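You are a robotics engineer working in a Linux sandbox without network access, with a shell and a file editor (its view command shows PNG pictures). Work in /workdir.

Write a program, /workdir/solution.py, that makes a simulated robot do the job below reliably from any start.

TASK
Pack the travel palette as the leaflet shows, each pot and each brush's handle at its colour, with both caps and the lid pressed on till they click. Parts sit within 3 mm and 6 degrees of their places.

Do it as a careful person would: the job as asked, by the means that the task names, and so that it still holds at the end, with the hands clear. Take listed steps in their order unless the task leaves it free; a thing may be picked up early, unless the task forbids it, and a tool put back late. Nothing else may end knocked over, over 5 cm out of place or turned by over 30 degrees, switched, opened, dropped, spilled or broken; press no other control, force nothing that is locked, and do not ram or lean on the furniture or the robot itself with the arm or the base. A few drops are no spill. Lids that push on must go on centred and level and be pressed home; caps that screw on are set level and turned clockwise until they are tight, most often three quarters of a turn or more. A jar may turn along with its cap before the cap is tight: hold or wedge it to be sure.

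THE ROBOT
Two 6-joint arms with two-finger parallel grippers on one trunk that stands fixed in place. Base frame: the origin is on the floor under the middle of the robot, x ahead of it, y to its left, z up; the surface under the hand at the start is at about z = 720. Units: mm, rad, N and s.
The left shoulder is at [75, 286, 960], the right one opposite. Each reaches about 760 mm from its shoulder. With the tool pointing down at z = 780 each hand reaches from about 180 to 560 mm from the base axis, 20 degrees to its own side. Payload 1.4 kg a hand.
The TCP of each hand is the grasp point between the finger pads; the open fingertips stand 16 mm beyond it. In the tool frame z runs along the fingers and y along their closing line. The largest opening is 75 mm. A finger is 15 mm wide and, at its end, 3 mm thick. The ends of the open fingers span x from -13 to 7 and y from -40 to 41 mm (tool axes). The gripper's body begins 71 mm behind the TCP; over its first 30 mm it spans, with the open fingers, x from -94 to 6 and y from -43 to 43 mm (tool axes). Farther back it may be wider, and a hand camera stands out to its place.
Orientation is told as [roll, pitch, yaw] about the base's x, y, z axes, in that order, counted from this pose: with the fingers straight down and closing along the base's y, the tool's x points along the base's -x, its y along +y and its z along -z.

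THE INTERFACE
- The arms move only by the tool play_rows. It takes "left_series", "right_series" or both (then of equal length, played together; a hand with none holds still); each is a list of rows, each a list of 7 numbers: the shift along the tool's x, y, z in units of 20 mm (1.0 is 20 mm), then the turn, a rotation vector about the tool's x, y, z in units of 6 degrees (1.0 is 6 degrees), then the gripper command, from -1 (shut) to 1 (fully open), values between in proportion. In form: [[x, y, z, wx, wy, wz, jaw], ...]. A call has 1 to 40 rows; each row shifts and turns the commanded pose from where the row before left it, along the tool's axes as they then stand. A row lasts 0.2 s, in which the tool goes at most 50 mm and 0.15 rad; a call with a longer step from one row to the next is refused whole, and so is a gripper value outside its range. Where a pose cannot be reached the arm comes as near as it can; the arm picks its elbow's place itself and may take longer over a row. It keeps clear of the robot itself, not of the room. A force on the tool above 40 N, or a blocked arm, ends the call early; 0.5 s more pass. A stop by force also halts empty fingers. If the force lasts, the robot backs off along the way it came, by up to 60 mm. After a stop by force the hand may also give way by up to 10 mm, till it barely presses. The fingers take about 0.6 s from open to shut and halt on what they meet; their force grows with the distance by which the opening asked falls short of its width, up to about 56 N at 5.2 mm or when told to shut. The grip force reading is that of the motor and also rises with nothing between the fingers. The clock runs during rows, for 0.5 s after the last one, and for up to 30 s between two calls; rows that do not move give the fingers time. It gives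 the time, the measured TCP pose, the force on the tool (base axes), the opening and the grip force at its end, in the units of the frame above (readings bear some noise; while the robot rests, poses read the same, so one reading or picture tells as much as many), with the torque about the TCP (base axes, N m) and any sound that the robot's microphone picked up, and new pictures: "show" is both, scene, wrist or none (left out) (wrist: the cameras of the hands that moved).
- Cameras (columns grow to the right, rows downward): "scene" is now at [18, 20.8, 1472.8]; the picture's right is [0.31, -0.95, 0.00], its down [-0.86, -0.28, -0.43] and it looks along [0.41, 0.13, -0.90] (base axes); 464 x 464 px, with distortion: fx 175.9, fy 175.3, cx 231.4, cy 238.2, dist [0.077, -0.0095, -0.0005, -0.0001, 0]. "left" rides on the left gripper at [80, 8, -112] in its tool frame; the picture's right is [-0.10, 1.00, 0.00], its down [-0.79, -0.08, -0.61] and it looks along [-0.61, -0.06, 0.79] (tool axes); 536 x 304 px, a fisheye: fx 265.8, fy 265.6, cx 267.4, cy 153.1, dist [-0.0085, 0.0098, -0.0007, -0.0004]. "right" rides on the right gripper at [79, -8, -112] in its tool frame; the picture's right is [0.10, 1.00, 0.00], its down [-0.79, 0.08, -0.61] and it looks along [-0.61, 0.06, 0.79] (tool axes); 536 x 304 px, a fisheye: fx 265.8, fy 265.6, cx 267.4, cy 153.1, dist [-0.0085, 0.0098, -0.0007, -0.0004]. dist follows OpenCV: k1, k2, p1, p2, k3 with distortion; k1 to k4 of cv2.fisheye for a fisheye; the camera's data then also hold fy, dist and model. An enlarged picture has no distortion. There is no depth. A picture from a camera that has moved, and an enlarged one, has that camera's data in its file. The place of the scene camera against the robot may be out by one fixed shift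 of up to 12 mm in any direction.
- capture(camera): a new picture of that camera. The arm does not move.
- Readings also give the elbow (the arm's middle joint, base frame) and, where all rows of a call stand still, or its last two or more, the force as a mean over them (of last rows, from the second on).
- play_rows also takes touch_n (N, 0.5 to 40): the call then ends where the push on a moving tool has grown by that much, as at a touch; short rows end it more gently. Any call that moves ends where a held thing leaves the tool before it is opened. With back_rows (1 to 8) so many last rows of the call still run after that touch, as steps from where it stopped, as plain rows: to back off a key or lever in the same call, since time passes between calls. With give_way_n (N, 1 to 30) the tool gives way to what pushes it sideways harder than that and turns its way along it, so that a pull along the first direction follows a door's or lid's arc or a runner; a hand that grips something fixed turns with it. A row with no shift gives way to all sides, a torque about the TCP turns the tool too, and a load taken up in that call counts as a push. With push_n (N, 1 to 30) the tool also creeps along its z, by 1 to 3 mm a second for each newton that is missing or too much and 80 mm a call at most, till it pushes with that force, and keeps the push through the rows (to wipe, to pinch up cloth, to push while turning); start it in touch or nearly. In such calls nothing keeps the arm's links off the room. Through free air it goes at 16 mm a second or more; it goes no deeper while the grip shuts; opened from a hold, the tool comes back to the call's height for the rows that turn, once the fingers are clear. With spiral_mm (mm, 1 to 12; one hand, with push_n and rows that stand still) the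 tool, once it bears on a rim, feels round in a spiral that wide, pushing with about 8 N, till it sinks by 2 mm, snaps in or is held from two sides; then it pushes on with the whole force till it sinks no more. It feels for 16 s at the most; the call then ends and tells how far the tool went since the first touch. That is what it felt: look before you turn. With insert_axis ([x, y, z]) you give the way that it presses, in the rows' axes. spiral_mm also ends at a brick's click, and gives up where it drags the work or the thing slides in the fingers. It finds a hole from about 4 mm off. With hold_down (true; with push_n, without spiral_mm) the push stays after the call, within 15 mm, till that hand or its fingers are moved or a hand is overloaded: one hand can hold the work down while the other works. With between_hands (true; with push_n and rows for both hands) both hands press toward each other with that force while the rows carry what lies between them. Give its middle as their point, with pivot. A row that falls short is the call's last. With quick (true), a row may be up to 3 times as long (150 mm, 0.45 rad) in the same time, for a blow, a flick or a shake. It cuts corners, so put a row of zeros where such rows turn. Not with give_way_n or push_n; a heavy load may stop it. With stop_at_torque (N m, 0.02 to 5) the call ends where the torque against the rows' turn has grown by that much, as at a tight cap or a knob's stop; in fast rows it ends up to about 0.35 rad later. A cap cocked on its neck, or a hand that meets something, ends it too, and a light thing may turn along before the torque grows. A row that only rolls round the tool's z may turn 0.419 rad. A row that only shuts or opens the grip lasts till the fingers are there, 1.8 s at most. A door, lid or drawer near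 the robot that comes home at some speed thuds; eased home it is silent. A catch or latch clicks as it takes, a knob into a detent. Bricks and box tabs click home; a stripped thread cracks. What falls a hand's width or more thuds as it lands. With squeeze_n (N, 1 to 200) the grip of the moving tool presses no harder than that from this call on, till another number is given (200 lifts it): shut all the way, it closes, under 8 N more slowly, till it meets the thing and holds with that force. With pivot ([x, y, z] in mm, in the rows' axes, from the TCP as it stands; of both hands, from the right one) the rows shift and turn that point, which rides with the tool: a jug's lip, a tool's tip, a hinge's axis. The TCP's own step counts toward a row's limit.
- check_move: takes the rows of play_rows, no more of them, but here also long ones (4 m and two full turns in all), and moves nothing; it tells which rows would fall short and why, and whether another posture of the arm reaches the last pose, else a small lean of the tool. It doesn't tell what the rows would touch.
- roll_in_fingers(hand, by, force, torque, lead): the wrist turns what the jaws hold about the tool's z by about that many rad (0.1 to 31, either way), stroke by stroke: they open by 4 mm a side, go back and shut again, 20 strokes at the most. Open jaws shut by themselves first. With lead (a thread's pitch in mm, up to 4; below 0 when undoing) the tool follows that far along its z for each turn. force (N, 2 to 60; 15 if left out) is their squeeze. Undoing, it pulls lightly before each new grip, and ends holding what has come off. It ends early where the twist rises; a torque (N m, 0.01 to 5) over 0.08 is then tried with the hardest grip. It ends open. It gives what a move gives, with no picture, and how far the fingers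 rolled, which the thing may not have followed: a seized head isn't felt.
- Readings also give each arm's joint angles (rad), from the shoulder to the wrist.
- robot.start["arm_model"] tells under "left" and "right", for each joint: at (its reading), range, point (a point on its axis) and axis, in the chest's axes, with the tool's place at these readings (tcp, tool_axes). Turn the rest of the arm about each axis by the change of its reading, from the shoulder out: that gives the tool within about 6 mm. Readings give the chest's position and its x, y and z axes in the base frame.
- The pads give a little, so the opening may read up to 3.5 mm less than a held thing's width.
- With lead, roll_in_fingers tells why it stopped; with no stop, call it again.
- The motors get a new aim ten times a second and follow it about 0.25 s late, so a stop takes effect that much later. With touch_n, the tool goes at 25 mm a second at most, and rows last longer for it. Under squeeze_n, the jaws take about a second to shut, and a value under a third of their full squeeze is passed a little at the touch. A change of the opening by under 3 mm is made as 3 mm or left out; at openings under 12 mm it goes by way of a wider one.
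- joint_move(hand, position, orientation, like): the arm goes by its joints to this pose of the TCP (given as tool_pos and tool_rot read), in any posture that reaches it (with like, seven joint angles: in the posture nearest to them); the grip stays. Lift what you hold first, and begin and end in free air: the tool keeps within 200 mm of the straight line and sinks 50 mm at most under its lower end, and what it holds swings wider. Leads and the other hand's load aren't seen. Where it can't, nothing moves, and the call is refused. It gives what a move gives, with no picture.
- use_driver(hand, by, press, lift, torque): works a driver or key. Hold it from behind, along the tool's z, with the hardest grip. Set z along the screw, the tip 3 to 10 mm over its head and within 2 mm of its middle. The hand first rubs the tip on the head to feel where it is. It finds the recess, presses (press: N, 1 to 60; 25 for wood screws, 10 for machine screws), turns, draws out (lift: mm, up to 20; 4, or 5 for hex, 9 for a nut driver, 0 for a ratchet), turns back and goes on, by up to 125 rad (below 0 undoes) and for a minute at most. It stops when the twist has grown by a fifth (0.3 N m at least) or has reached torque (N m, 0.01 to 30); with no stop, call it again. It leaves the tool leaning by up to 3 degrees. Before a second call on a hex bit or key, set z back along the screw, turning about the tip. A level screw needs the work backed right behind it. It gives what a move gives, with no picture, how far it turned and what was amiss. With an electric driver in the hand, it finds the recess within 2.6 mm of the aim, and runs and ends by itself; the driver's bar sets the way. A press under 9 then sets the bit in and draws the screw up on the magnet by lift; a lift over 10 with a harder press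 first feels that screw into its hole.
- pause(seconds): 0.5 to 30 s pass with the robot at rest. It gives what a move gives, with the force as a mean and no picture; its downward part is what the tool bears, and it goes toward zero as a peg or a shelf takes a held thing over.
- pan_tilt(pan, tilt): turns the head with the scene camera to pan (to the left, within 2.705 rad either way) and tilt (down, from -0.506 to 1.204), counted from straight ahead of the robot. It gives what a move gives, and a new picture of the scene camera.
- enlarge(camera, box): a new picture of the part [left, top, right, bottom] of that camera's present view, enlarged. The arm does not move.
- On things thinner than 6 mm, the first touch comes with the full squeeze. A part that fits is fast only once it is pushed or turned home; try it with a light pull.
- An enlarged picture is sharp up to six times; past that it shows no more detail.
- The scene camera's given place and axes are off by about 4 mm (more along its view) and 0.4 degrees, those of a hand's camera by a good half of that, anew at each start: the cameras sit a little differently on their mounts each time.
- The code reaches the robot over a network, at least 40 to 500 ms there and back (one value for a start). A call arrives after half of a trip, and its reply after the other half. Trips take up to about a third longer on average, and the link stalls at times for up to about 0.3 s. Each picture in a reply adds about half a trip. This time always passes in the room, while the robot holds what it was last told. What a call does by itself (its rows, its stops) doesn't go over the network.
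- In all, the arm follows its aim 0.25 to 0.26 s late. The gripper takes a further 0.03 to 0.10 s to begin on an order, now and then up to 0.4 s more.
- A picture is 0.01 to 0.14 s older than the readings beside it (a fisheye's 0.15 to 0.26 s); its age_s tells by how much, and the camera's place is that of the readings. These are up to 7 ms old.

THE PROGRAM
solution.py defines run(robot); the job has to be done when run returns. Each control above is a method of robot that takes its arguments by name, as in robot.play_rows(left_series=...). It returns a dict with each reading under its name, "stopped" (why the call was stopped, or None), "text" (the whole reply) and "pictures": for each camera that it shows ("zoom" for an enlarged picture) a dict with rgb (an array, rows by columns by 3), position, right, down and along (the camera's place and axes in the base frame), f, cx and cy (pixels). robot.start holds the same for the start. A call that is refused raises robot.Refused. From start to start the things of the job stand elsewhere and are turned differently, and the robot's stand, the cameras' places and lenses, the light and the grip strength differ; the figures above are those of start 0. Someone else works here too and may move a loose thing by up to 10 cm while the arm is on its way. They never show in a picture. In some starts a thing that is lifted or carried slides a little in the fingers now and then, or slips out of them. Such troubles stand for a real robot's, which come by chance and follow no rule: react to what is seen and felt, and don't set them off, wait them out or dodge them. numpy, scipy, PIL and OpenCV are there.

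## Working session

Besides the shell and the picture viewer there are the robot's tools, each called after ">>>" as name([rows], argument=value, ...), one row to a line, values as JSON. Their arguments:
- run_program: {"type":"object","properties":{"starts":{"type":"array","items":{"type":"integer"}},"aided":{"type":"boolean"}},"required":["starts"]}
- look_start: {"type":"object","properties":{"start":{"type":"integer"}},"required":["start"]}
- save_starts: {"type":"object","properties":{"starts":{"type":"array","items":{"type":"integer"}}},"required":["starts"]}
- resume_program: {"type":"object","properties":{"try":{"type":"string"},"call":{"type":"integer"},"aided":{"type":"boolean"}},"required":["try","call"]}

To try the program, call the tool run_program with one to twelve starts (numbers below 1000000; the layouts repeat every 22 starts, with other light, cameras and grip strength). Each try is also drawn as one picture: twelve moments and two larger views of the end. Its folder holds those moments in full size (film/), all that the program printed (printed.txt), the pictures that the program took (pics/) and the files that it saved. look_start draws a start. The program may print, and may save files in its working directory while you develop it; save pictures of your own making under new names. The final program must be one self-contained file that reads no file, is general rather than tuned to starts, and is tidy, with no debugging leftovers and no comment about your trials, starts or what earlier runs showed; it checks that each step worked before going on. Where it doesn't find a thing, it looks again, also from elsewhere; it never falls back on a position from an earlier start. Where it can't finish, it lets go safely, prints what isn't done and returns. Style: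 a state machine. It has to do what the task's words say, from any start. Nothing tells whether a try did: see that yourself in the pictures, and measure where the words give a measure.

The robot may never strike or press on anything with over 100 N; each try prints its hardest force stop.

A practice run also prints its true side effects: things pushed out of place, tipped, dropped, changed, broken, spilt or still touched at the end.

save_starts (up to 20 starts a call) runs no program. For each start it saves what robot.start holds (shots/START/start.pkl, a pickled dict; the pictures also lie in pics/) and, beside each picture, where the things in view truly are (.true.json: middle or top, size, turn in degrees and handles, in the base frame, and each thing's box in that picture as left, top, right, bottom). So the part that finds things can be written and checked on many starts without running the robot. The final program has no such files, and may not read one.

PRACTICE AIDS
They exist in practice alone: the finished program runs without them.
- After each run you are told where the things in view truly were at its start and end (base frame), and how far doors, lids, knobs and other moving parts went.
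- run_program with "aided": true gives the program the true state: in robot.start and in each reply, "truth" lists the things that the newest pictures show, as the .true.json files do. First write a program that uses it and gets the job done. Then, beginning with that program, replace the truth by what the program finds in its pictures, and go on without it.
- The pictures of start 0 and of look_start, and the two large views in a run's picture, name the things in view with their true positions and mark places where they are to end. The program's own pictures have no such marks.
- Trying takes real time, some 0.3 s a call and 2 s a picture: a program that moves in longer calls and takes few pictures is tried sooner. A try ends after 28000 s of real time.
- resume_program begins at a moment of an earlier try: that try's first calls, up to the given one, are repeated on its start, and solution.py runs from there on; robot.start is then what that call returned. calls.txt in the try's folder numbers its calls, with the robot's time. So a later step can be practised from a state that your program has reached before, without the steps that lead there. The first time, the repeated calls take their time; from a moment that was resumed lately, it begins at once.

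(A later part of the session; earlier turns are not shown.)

```bash
cd /workdir/dev; ls; cat build.sh; wc -l src/*.py
```

```text
P.pkl
P2.pkl
a1.py
a10.py
a11.py
a2.py
a3.py
a4.py
a5.py
a6.py
a7.py
a8.py
a9.py
anch.pkl
anch_016_start13.pkl
anch_016_start20.pkl
base.py
build.sh
bundle.py
c17.py
cal010.pkl
cam.py
e1.py
e10.py
e11.py
e12.py
e13.py
e14.py
e15.py
e16.py
e17.py
e18.py
e19.py
e2.py
e20.py
e21.py
e22.py
e23.py
e24.py
e25.py
e26.py
e27.py
e28.py
e29.py
e3.py
e30.py
e31.py
e32.py
e33.py
e34.py
e35.py
e36.py
e37.py
e4.py
e40.py
e41.py
e42.py
e43.py
e44.py
e45.py
e46.py
e5.py
e6.py
e7.py
e8.py
e9.py
ed.py
keep.sh
kfit.py
kfit2.py
lib.py
mksnap.py
mont.py
o1.txt
o2.txt
p1.py
p2.py
p3.py
p4.py
poses.pkl
poses.py
r1.pkl
r2.pkl
rp.py
s1.py
s2.py
s3.py
s4.py
s5.py
sn.py
src
src_v1
src_v2a
src_v2b
src_v2c
src_v2d
sv.py
t1.py
t10.py
t11.py
t12.py
t13.py
t14.py
t15.py
t16.py
t17.py
t18.py
t19.py
t2.py
t20.py
t3.py
t4.py
t5.py
t6.py
t7.py
t8.py
t9.py
x1.py
x2.py
x3.py
x4.py
z_debug.py
#!/bin/bash
cd /workdir/dev
if [ "$1" = final ]; then cat src/*.py > ../solution.py; else cat src/*.py z_debug.py $@ > ../solution.py; fi
python -m py_compile ../solution.py && wc -l ../solution.py
  113 src/a_geometry.py
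  199 src/b_view.py
  154 src/c_tray.py
  293 src/d_parts.py
  123 src/e_ground.py
  374 src/f_arm.py
  201 src/g_plan.py
  546 src/h_task.py
 2003 total
```

```bash
cd /workdir/dev; cat src/h_task.py
```

```text
# ---------------------------------------------------------------- the head

class Head:
    """The scene camera; the tray tells by how much its given pose is off."""

    def __init__(self, robot):
        self.robot, self.correction, self.balance, self.wide = robot, Pose(), np.ones(3), None

    def face(self, point):
        pan = float(np.arctan2(point[1] - 60, point[0]))
        self.wide = self.robot.pan_tilt(pan=pan, tilt=1.0)["pictures"]["scene"]

    def look(self, frame, area):
        """An enlarged view of an area (x0, x1, y0, y1) in a frame, with the robot's shelf masked."""
        wide = self.wide
        local = (self.correction @ camera_pose(wide)).inv(frame(corners_of((*area, 0, 10))))
        matrix = np.array([[wide["f"], 0, wide["cx"]], [0, wide["fy"], wide["cy"]], [0, 0, 1]])
        pixels = cv2.projectPoints(local, np.zeros(3), np.zeros(3), matrix, np.array(wide["dist"]))[0][:, 0]
        box = np.clip(np.r_[pixels.min(0), pixels.max(0)], 0, len(wide["rgb"]) - 1)
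        picture = self.robot.enlarge(camera="scene", box=[int(v) for v in box])["pictures"]["zoom"]
        view = View(picture, self.correction @ camera_pose(picture), self.balance)
        view.cover(view.free, self.correction(corners_of(SHELF)))
        return view


# ---------------------------------------------------------------- the job

TRAY_AREA = (-170, 170, -190, 190)
SURVEY_AREAS = (TRAY_AREA, (-200, 240, -470, -170), (-170, 170, 170, 480))
TRAY_TURNS = np.radians(np.arange(-12, 13, 3))
STOWED = {"aside": (300, 440, 930, 30 * DEG), "parked": (30, 590, 950, 90 * DEG)}
FOUND = 1.05
# How far above its place a part is still clear of what takes it, and how far above it may come to bear.
ENTRY = {"pot": DECK - WELL_FLOOR, "cap": 8.0, "brush": RIB_TOP - NOTCH + 2, "lid": LIP - LEDGE}
BEARING = {"pot": 4.0, "cap": 5.5, "brush": 3.5, "lid": 5.5}
# Where a part is aimed, from its place, each time that it doesn't go in.
NUDGES = np.array([(0, 0, 0), (0, 0, 0), (1.5, 0, 0), (-1.5, 0, 0), (0, 1.5, 0), (0, -1.5, 0)])
MOST_ATTEMPTS, MOST_TROUBLES = 14, 20


class Packer:
    """The state machine: each state is a method that gives the next one."""

    def __init__(self, robot):
        self.robot, self.head, self.parts = robot, Head(robot), leaflet_parts()
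        self.arms = [Arm(robot, "left"), Arm(robot, "right")]
        self.stowed = {arm: None for arm in self.arms}
        self.ground = Ground(Pose(), np.full(Ground.SIZE, BOARD_Z + 80, np.float32))
        self.first_views = self.board = self.tray = self.arm = self.part = self.move = self.held = None
        self.shunned, self.audited, self.troubles, self.misses = [], False, 0, 0

    def run(self):
        state = self.find_tray
        while state and self.troubles < MOST_TROUBLES + 4:
            try:
                state = state()
            except (Trouble, self.robot.Refused, np.linalg.LinAlgError, cv2.error) as trouble:
                print("Trouble in %s: %s" % (state.__name__, trouble))
                self.troubles += 1
                state = self.recover
        undone = [part.name for part in self.parts if not part.packed]
        print("Not done: " + ", ".join(undone) if undone else "The palette is packed.")

    # ---- the world

    def others(self, part):
        return [other for other in self.parts if other is not part and other.pose is not None]

    def pot_under(self, cap):
        return next(part for part in self.parts if part.kind == "pot" and part.paint == cap.paint)

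    def set_tray(self, pose):
        """Takes note of where the tray stands; what is packed goes with it."""
        tray = Pose([*pose.p[:2], BOARD_Z], swing(pose.axis, Z) @ pose.R)
        for part in self.parts:
            if part.packed:
                part.pose = tray @ self.tray.inv @ part.pose
        self.board, self.tray = self.board or tray, tray
        self.ground = Ground.bare(self.board, tray)

    def goal(self, part):
        """A part's place in the world; a cap's is on its pot, which has some play in its well."""
        goal = self.tray @ part.goal
        if part.kind == "cap":
            play = (self.pot_under(part).pose.p - goal.p) * [1, 1, 0]
            goal = goal.shifted(play / max(norm(play), 1))
        return goal

    def support(self, part):
        """What a part may rest on."""
        return self.ground.with_parts([other for other in self.others(part) if other.packed or other.kind == "brush"])

    def seated(self, part, pose):
        """The nearest pose in which a part rests level on something, or None."""
        if leaning(pose) or part.kind == "brush":
            return None
        goal = self.goal(part) if part.kind != "cap" or self.pot_under(part).packed else None
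        if goal and norm((pose.p - goal.p) * [1, 1, 0.5 if part.snaps else 2]) < 8:
            return squared(Pose([*pose.p[:2], goal.p[2]], pose.R)) if part.clicked == part.snaps else None
        return self.support(part).seated(part, pose)

    def in_place(self, part):
        miss = part.pose - aligned(part, self.goal(part), part.pose)
        if part.snaps:
            return part.clicked and norm(miss[:2]) < 12
        if part.kind == "pot":
            return norm(miss[:2]) < 3 and -4 < miss[2] < 2.5 and norm(miss[3:]) < 5 * DEG
        return norm(miss[:3]) < (2 if part.attempts < 3 else 2.6) and norm(miss[3:]) < 3 * DEG

    def as_planned(self):
        """Takes the part's newest pose into the move; tells whether the plan still suits it."""
        part, move = self.part, self.move
        source = aligned(part, Pose(part.pose.p) if move.rough else part.pose, move.source)
        change, move.source = source - move.source, source
        return norm(change[:3]) < 10 and norm(change[3:]) < 0.2

    def aim(self):
        """The tool's pose that puts the held part at its place."""
        move, part = self.move, self.part
        place = aligned(part, self.goal(part), move.place).shifted(NUDGES[self.misses]) if move.final else move.place
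        return aligned(part, place, place @ move.grip @ self.held) @ self.held.inv

    # ---- moving about

    def travel(self, pose):
        self.stowed[self.arm] = None
        if self.held is None:
            self.arm.travel(pose, self.ground.with_parts(self.others(None)))
        else:
            load = self.held(np.vstack([self.part.shape.skin, *self.part.shape.solids]))
            self.arm.travel(pose, self.ground.with_parts(self.others(self.part)), load)

    def stow(self, arm, where):
        """Takes an arm to the side ("aside") or out of the head's sight ("parked")."""
        if self.stowed[arm] not in (where, "parked"):
            x, y, z, yaw = STOWED[where]
            pose = Pose([x, arm.side * y, z], tool_axes(arm.side * yaw, 0))
            arm.travel(pose, self.ground.with_parts(self.others(None)), height=860)
            self.stowed[arm] = where

    def call_on(self, arm):
        """Makes room for an arm, which is to work next."""
        self.arm = arm
        self.stow(next(other for other in self.arms if other is not arm), "aside")

    def viewpoint(self, point, height, turned=0.0, least_pitch=0.0):
        """A pose at a height over the board from which the hand's camera sees a point, or None."""
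        arm, poses = self.arm, []
        offset = point - arm.links.points[0]
        for extra, pitch in itertools.product((0, 45, -45, 90, -90), np.arange(least_pitch, 50 * DEG, 5 * DEG)):
            R = tool_axes(np.arctan2(offset[1], offset[0]) + turned + extra * DEG, pitch)
            eye, ray = R @ arm.mount.p, R @ [-0.48, 0, 0.88]
            poses.append(Pose(point - eye - ray * (point[2] - eye[2] - BOARD_Z - height) / ray[2], R))
        q, possible = arm.postures(np.array([pose.p for pose in poses]), np.array([pose.R for pose in poses]))
        possible &= (q[:, 2] > 0.6) & (arm.links.shelf_room(q) > 30)
        return poses[possible.argmax()] if possible.any() else None

    # ---- looking

    def unhidden(self, view, part):
        """The mask of a view without the parts that may hide this one (or the tray, for None)."""
        free = view.free.copy()
        for other in self.others(part):
            if part is None or view.depth(other.pose.p) < view.depth(part.pose.p) - 8:
                view.cover(free, other.pose(other.shape.hull), 4)
        return free

    def sight_tray(self, view, doubtful=False):
        """Finds the tray in a view, where it is expected or within a hand's width of that."""
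        free = self.unhidden(view, None)
        if view.shows(TRAY_MARKS(self.tray, view.pose.p)[0], free).sum() < 50:
            return None
        fits = [Fit(self.tray)]
        for reach in () if doubtful else (14, 50):
            if fits[-1].support < 0.72:
                near = slide_edges(view, TRAY_MARKS, self.tray, reach, free)
                fits.append(fit_tray(view, near, spread(10, 0.04), free))
        rough = fits[-1].support < 0.72 and search_tray(view, self.tray, 110, TRAY_TURNS)
        if rough:
            fits.append(fit_tray(view, rough, spread(30, 0.1), free, 8))
        fit = max(fits, key=lambda fit: fit.support)
        return fit if fit.support > 0.55 and fit.matched > 60 else None

    def anchor(self, view):
        """Learns the arm's errors from the tray, if a view shows enough of it."""
        arm = self.arm
        fit = self.sight_tray(view, not arm.calibrated)
        if fit is None:
            return False
        if not arm.calibrated:
            gains = white_balance(view, fit.pose)
            arm.balance = arm.balance if gains is None else gains
        elif norm((fit.pose.p - self.tray.p)[:2]) > 20:
            if fit.support < 0.75:
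                return False
            self.set_tray(fit.pose)
        arm.learn(fit.pose, self.tray, fit.information, np.r_[[0.2] * 3, [0.001] * 3])
        view.pose = arm.camera
        return True

    def sight_near(self, view, part, slack):
        """Finds a part within some mm of its last known pose; in deep shadow its edges alone tell."""
        free, ground = self.unhidden(view, part), self.support(part)
        known = part.pose if ground.uneven(part.pose.p) else squared(part.pose)
        reach = int(np.clip(slack * view.f / view.depth(known.p), 3, 24))
        starts = known, slide_edges(view, ground.screened(part.shape, known), known, reach, free)
        fits = [fit_resting(view, part, start, ground, free) for start in starts]
        if part.slim:
            poses = [known.nudged(np.r_[0, 0, 0, Z * angle * DEG]) for angle in (0, -2, 2, -5, 5)]
        else:
            poses = [known] + ground.stances(part, known.p, 9) * (slack > 10 or part.kind == "cap")
        fits += fit_stances(view, part, poses, ground, free, slack)
        if slack > 10 and not part.slim and best_of(fits).support < (0.78 if part.kind == "pot" else 0.9):
            fits += fit_freely(view, part, known, ground, free)
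        return best_of(fit for fit in fits if fit.support > (0.55 if fit.score > (0 if fit is fits[0] else 0.6) else 0.85))

    def sight(self, view, part, slack):
        """Finds a part near its last known pose or, failing that, anywhere in a view."""
        fit = part.pose and self.sight_near(view, part, slack)
        if fit:
            return fit
        twins = [other for other in self.others(part) if other.paint == part.paint and other.slim == part.slim]
        return next((fit for fit in search_part(view, part, self.support(part), view.free)
                     if fit.score > FOUND and fit.support > 0.6
                     and all(norm(fit.pose.p - twin.pose.p) > 22 for twin in twins if not twin.lost)), None)

    def candidates(self, view, first_view, part):
        """Where a loose part may be in a view of the head; one that has been moved shows against the first view."""
        fits, ground = [], self.support(part)
        if part.lifted:
            news = view.news(first_view)
            fits += filter(None, [self.sight_near(news, part, 5), *search_part(news, part, ground, view.free)])
            for fit in fits:
                fit.colour += 0.5
        fits += search_part(view, part, ground, view.free)
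        for fit in fits:
            fit.colour -= 0.25 * sum(norm(fit.pose.p - point) < 15 for point in part.missed_at)
            fit.colour -= 1 - view.shows(fit.pose(part.shape.hull), view.whole).mean()
        return [fit for fit in fits if fit.score > FOUND]

    def still_there(self, view, part):
        """Whether a view shows a packed part at its place; what is under a cap or the lid can't have left."""
        if any(other.clicked and (other.kind == "lid" or (part.kind, part.paint) == ("pot", other.paint)) for other in self.parts):
            return True
        fit = self.sight_near(view, part, 5)
        return fit is not None and norm(np.cross(fit.pose.p - part.pose.p, unit(part.pose.p - view.pose.p))) < 4

    def track(self, slack, wide=False):
        """Measures the part while it isn't held, and learns from the tray or from what the part rests on."""
        arm, part = self.arm, self.part
        view = arm.look(WIDE if wide or part.kind == "brush" else CLOSE)
        anchored = self.anchor(view)
        fit = self.sight(view, part, slack)
        part.lost = fit is None
        if part.lost:
            return False
        known, part.pose = part.pose, fit.pose
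        if part.kind == "brush":
            return True
        free, ground, leans = self.unhidden(view, part), self.support(part), leaning(fit.pose)
        fit = fit_part(view, part, fit.pose, spread(10, 0.1), free, ground=ground)
        in_hand, rest = arm.tool.inv @ fit.pose, not leans and self.seated(part, fit.pose)
        if rest and not anchored:
            stayed = known is not None and norm(rest.p - known.p) < 12 and not part.slim
            across, tilt = 3 if stayed else 300, 0.05 if part.slim else 0.015
            arm.learn(fit.pose, Pose([*(known if stayed else rest).p[:2], rest.p[2]], rest.R), fit.information,
                      np.array([across, across, 1, tilt, tilt, 3]))
            view.pose = arm.camera
        part.pose = arm.tool @ in_hand
        rest = not leans and self.seated(part, part.pose)
        if rest:
            level = fit_part(view, part, part.pose, spread([8, 8, 0.05], [0.001, 0.001, 0.1]), free, rest, ground)
            part.pose = level.pose if level.support > fit.support - 0.15 else part.pose
        return True

    def sight_held(self, view):
        """Finds the held part: as it was, slid in the fingers, or turned in them too; the simpler, the likelier."""
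        part, tool = self.part, self.arm.tool
        expected, axes = tool @ self.held, np.kron(np.eye(2), tool.R)

        def fits(starts, slide, pitch):
            roll = 0.001 if part.kind == "lid" else 0.01
            prior = axes @ spread([slide, 0.3, slide], [roll, pitch, roll]) @ axes.T
            return [fit_part(view, part, start, prior, view.free, expected) for start in starts]

        def slid(angles):
            poses = [expected.nudged(np.r_[0, 0, 0, tool.R[:, 1] * angle * DEG]) for angle in angles]
            return [match.pose for match in match_colours(view, part, poses, 10, view.free)]
        dropped = [expected.shifted(-Z * drop) for drop in (0, 3, 6)]
        if part.kind == "brush":
            return fits([expected], 0.05, 0.001)[0]
        options = [(fit, 0) for fit in fits([expected], 1, 0.001)]
        options += [(fit, 0.12) for fit in fits(dropped + slid([0]), 4, 0.001)]
        options += [(fit, 0.25 if part.kind == "cap" else 0.45) for fit in fits(slid(range(-25, 26, 10)), 4, 0.15)
                    if norm((fit.pose - expected)[3:]) > 5 * DEG]
        return max(options, key=lambda option: option[0].merit - option[1])[0]

    def inspect(self):
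        """Measures the held part and the tray; tells whether the tray was seen."""
        arm, part = self.arm, self.part
        view = arm.look(WIDE if part.kind == "brush" else CLOSE)
        fit = self.sight_held(view)
        if fit.support > 0.5 or part.kind == "brush":
            self.held = arm.tool.inv @ fit.pose
        part.pose = arm.tool @ self.held
        anchored = self.anchor(view) or (self.move.final and self.anchor(arm.look(WIDE)))
        part.pose = arm.tool @ self.held
        return anchored

    def misfit(self):
        """How far sideways any point of the held part is from where it is aimed."""
        points = self.held(self.part.shape.skin)
        return norm((self.aim()(points) - self.arm.tool(points))[:, :2], axis=1).max()

    # ---- the states

    def find_tray(self):
        """Finds the tray with the head's camera, which fixes the world's frame."""
        for arm in self.arms:
            self.stow(arm, "parked")
        for y in (180, -120, 480):
            guess = Pose([440, y, BOARD_Z])
            self.head.face(guess.p)
            rough = search_tray(self.head.look(guess, (-230, 230, -280, 280)), guess, 200, TRAY_TURNS)
            if rough is None:
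                continue
            self.head.face(rough.p)
            view = self.head.look(rough, TRAY_AREA)
            rough = search_tray(view, rough, 30, TRAY_TURNS) or rough
            fit = fit_tray(view, rough, spread(30, [0.02, 0.02, 0.1]), reach=3)
            if fit.support > 0.7:
                self.set_tray(fit.pose)
                self.head.correction, self.head.balance = self.tray @ fit.pose.inv, white_balance(view, fit.pose)
                return self.survey
        raise Trouble("the tray isn't in sight")

    def survey(self):
        """Checks with the head's camera that what is packed is still there, and finds all that isn't."""
        for arm in self.arms:
            self.stow(arm, "parked")
        views = [self.head.look(self.board, area) for area in SURVEY_AREAS]
        fit = self.sight_tray(views[0])
        if fit and norm((fit.pose.p - self.tray.p)[:2]) > 2:
            self.set_tray(fit.pose)
        loose = [part for part in self.parts if not part.packed]
        gone = [part for part in self.parts if part.packed and not self.still_there(views[0], part)]
        for view, part in itertools.product(views, self.parts):
            part.lost = part in loose + gone
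            part.packed = not part.lost
            if part.packed:
                view.cover(view.free, part.pose(part.shape.hull), 2)
        self.first_views = self.first_views or views
        sightings = [(part, fit) for part in loose for view, first in zip(views, self.first_views)
                     for fit in self.candidates(view, first, part)]
        for part, fit in sorted(sightings, key=lambda sighting: -sighting[1].score):
            taken = any(other.slim == part.slim and norm(other.pose.p - fit.pose.p) < (9 if part.slim else 22)
                        for other in self.parts if not other.lost and not other.packed)
            if part.lost and not taken:
                part.pose, part.lost = self.seated(part, fit.pose) or fit.pose, False
        return self.choose

    def choose(self):
        """Plans the next move of the first part that isn't packed."""
        self.move, self.part = None, next((part for part in self.parts if not part.packed), None)
        part = self.part
        if part is None or part.attempts >= MOST_ATTEMPTS:
            return self.finish
        if part.kind == "lid" and not self.audited:
            self.audited = True
            return self.survey
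        if part.lost:
            return self.seek
        self.move = Planner(self.arms, self.ground.with_parts(self.others(part)), part, self.shunned).plan(self.goal(part))
        if self.move is None:
            part.attempts += 3
            return self.seek
        self.call_on(self.move.arm)
        return self.approach if self.arm.calibrated else self.calibrate

    def calibrate(self):
        """Learns an arm's errors from several views of the tray."""
        arm, fingers, anchors = self.arm, False, 0
        arm.set_opening(FULL_OPENING)
        for y, height, turned, pitch in ((0, 140, 0, 0), (-50, 110, 30, 0), (50, 110, -30, 0), (0, 90, 0, 25)):
            pose = self.viewpoint(self.tray([0, y + 20 + 50 * min(arm.side, 0), DECK]), height, turned * DEG, pitch * DEG)
            if pose:
                self.travel(pose)
                view = arm.look(WIDE)
                fingers = fingers or arm.find_fingers(view)
                anchors += self.anchor(view)
        if not fingers or anchors < 2:
            raise Trouble("the %s hand couldn't find its bearings" % arm.hand)
        arm.calibrated = True
        return self.choose

    def seek(self):
        """Looks for the part with the hands' cameras, where it last was and then ever farther off."""
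        part = self.part
        points = [self.board([x, y, 10]) for x in (-170, 0, 170) for y in range(-420, 421, 120)]
        last = points[1] if part.pose is None else part.pose.p
        for point in sorted(points + [last], key=lambda point: norm(point - last)):
            self.call_on(self.arms[int(point[1] < 0)])
            if not self.arm.calibrated:
                return self.calibrate
            pose = self.viewpoint(point, 110)
            if pose:
                self.arm.jaw = 1.0
                self.travel(pose)
                if self.track(22, wide=True):
                    part.packed = self.in_place(part)
                    return self.choose
        part.attempts += MOST_ATTEMPTS // 2
        raise Trouble("the %s isn't in sight" % part.name)

    def approach(self):
        """Brings the open fingers over the part and finds it from there."""
        move, arm, part = self.move, self.arm, self.part
        part.attempts += 1
        arm.jaw = 2 * move.opening / FULL_OPENING - 1
        self.travel((move.source @ move.grip).shifted(Z * HOVER))
        if not self.track(22):
            part.missed_at.append(part.pose.p)
            raise Trouble("the %s isn't where it was" % part.name)
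        part.packed = self.in_place(part)
        return self.grasp if self.as_planned() and not part.packed else self.choose

    def grasp(self):
        move, arm, part = self.move, self.arm, self.part
        arm.step((move.source @ move.grip).shifted(Z * (HOVER - 10)), 10)
        arm.step((move.source @ move.grip).shifted(Z * 11), 10)
        if not self.track(6):
            raise Trouble("the %s isn't between the fingers" % part.name)
        if not self.as_planned():
            return self.choose
        arm.settle((move.source @ move.grip).shifted(Z * 5), 1.0)
        if arm.lower((move.source @ move.grip).p[2]) > 3:
            raise Trouble("the fingers met something by the %s" % part.name)
        arm.set_opening(0, squeeze_n=SQUEEZE[part.kind])
        if not -5 < arm.opening - WIDTH[part.kind] < (16 if move.rough else 2.5):
            raise Trouble("the fingers didn't close on the %s" % part.name)
        self.held, arm.least_opening = between_pads(part, arm.tool.inv @ move.source), 0.6 * arm.opening
        self.misses, part.lifted = 0, True
        return self.carry

    def carry(self):
        """Takes the part to over its place, high enough to clear the neighbours if the arm is off."""
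        arm, part, hover = self.arm, self.part, Z * (ENTRY[self.part.kind] + 32)
        self.travel(self.aim().shifted(hover))
        anchored = self.inspect()
        for _ in range(2):
            if self.misfit() > 6:
                (self.travel if self.misfit() > 25 else arm.step)(self.aim().shifted(hover))
                anchored = self.inspect()
        if not self.move.final:
            return self.set_down
        if not anchored and part.attempts < 3:
            raise Trouble("the tray isn't in sight")
        if not arm.postures(self.aim().p[None], self.aim().R[None])[1][0]:
            raise Trouble("the %s can't be put in as it is held" % part.name)
        return self.insert

    def set_down(self):
        """Sets the part down at a resting place."""
        self.arm.step(self.aim().shifted(Z * 16))
        self.arm.settle(self.aim().shifted(Z * 8), 2)
        self.arm.lower(self.aim().p[2] - 8)
        return self.release

    def insert(self):
        """Lines the part up just over its place, and lowers it in."""
        arm, part, entry = self.arm, self.part, ENTRY[self.part.kind]
        arm.step(self.aim().shifted(Z * (entry + 12)), 8)
        for _ in range(4):
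            arm.settle(self.aim().shifted(Z * (entry + 4)), 0.7)
            if self.inspect() and self.misfit() < 1.2:
                break
        else:
            arm.settle(self.aim().shifted(Z * (entry + 3)), 0.7)
        arm.clicked = False
        beyond = 0 if part.kind == "brush" else 2
        if arm.lower(self.aim().p[2] - beyond) - beyond > BEARING[part.kind]:
            return self.lift_again
        return self.press if part.snaps else self.release

    def press(self):
        self.part.clicked = self.arm.press() or self.part.clicked
        self.arm.relax()
        return self.release if self.part.clicked else self.lift_again

    def lift_again(self):
        """Takes the part off a place that it didn't go into, for another go."""
        self.arm.relax()
        self.arm.step(self.arm.tool.shifted(Z * (ENTRY[self.part.kind] + 14)))
        if self.misses + 1 == len(NUDGES):
            raise Trouble("the %s doesn't go into its place" % self.part.name)
        self.misses += 1
        self.inspect()
        return self.insert

    def release(self):
        arm, part = self.arm, self.part
        arm.relax()
        part.pose, self.held = self.aim() @ self.held, None
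        arm.set_opening(self.move.opening if self.move.rough else opening_to_leave(part))
        there = arm.tool
        arm.step(there.shifted(Z * 12))
        arm.step(there.shifted(Z * 34), 10)
        return self.verify

    def verify(self):
        part = self.part
        if not self.track(8 if self.move.final else 22):
            raise Trouble("the %s isn't where it was put" % part.name)
        part.packed = self.in_place(part)
        return self.choose

    def recover(self):
        """Takes a held part back to where it was, or else lets go of it gently, and takes stock."""
        arm, move, holding = self.arm, self.move, self.arm and self.arm.least_opening
        if move and (holding or self.held is None and not self.part.lost):
            self.shunned.append((arm, (move.place if holding else move.source) @ move.grip))
        if holding and move.place is not move.source:
            arm.relax()
            self.move, self.misses = replace(move, place=move.source, final=False), 0
            return self.carry
        if self.held is not None:
            self.part.pose, self.held = arm.tool @ self.held, None
        self.move = None
        if move:
            arm.least_opening = None
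            if holding:
                arm.lower(TABLE_Z)
            arm.relax()
            arm.set_opening(max(arm.opening, opening_to_leave(self.part)))
            arm.step(arm.tool.shifted(Z * 30))
        if self.troubles >= MOST_TROUBLES:
            return self.finish
        return self.survey if self.tray else self.find_tray

    def finish(self):
        for arm in self.arms:
            self.stow(arm, "parked")


def run(robot):
    Packer(robot).run()
```

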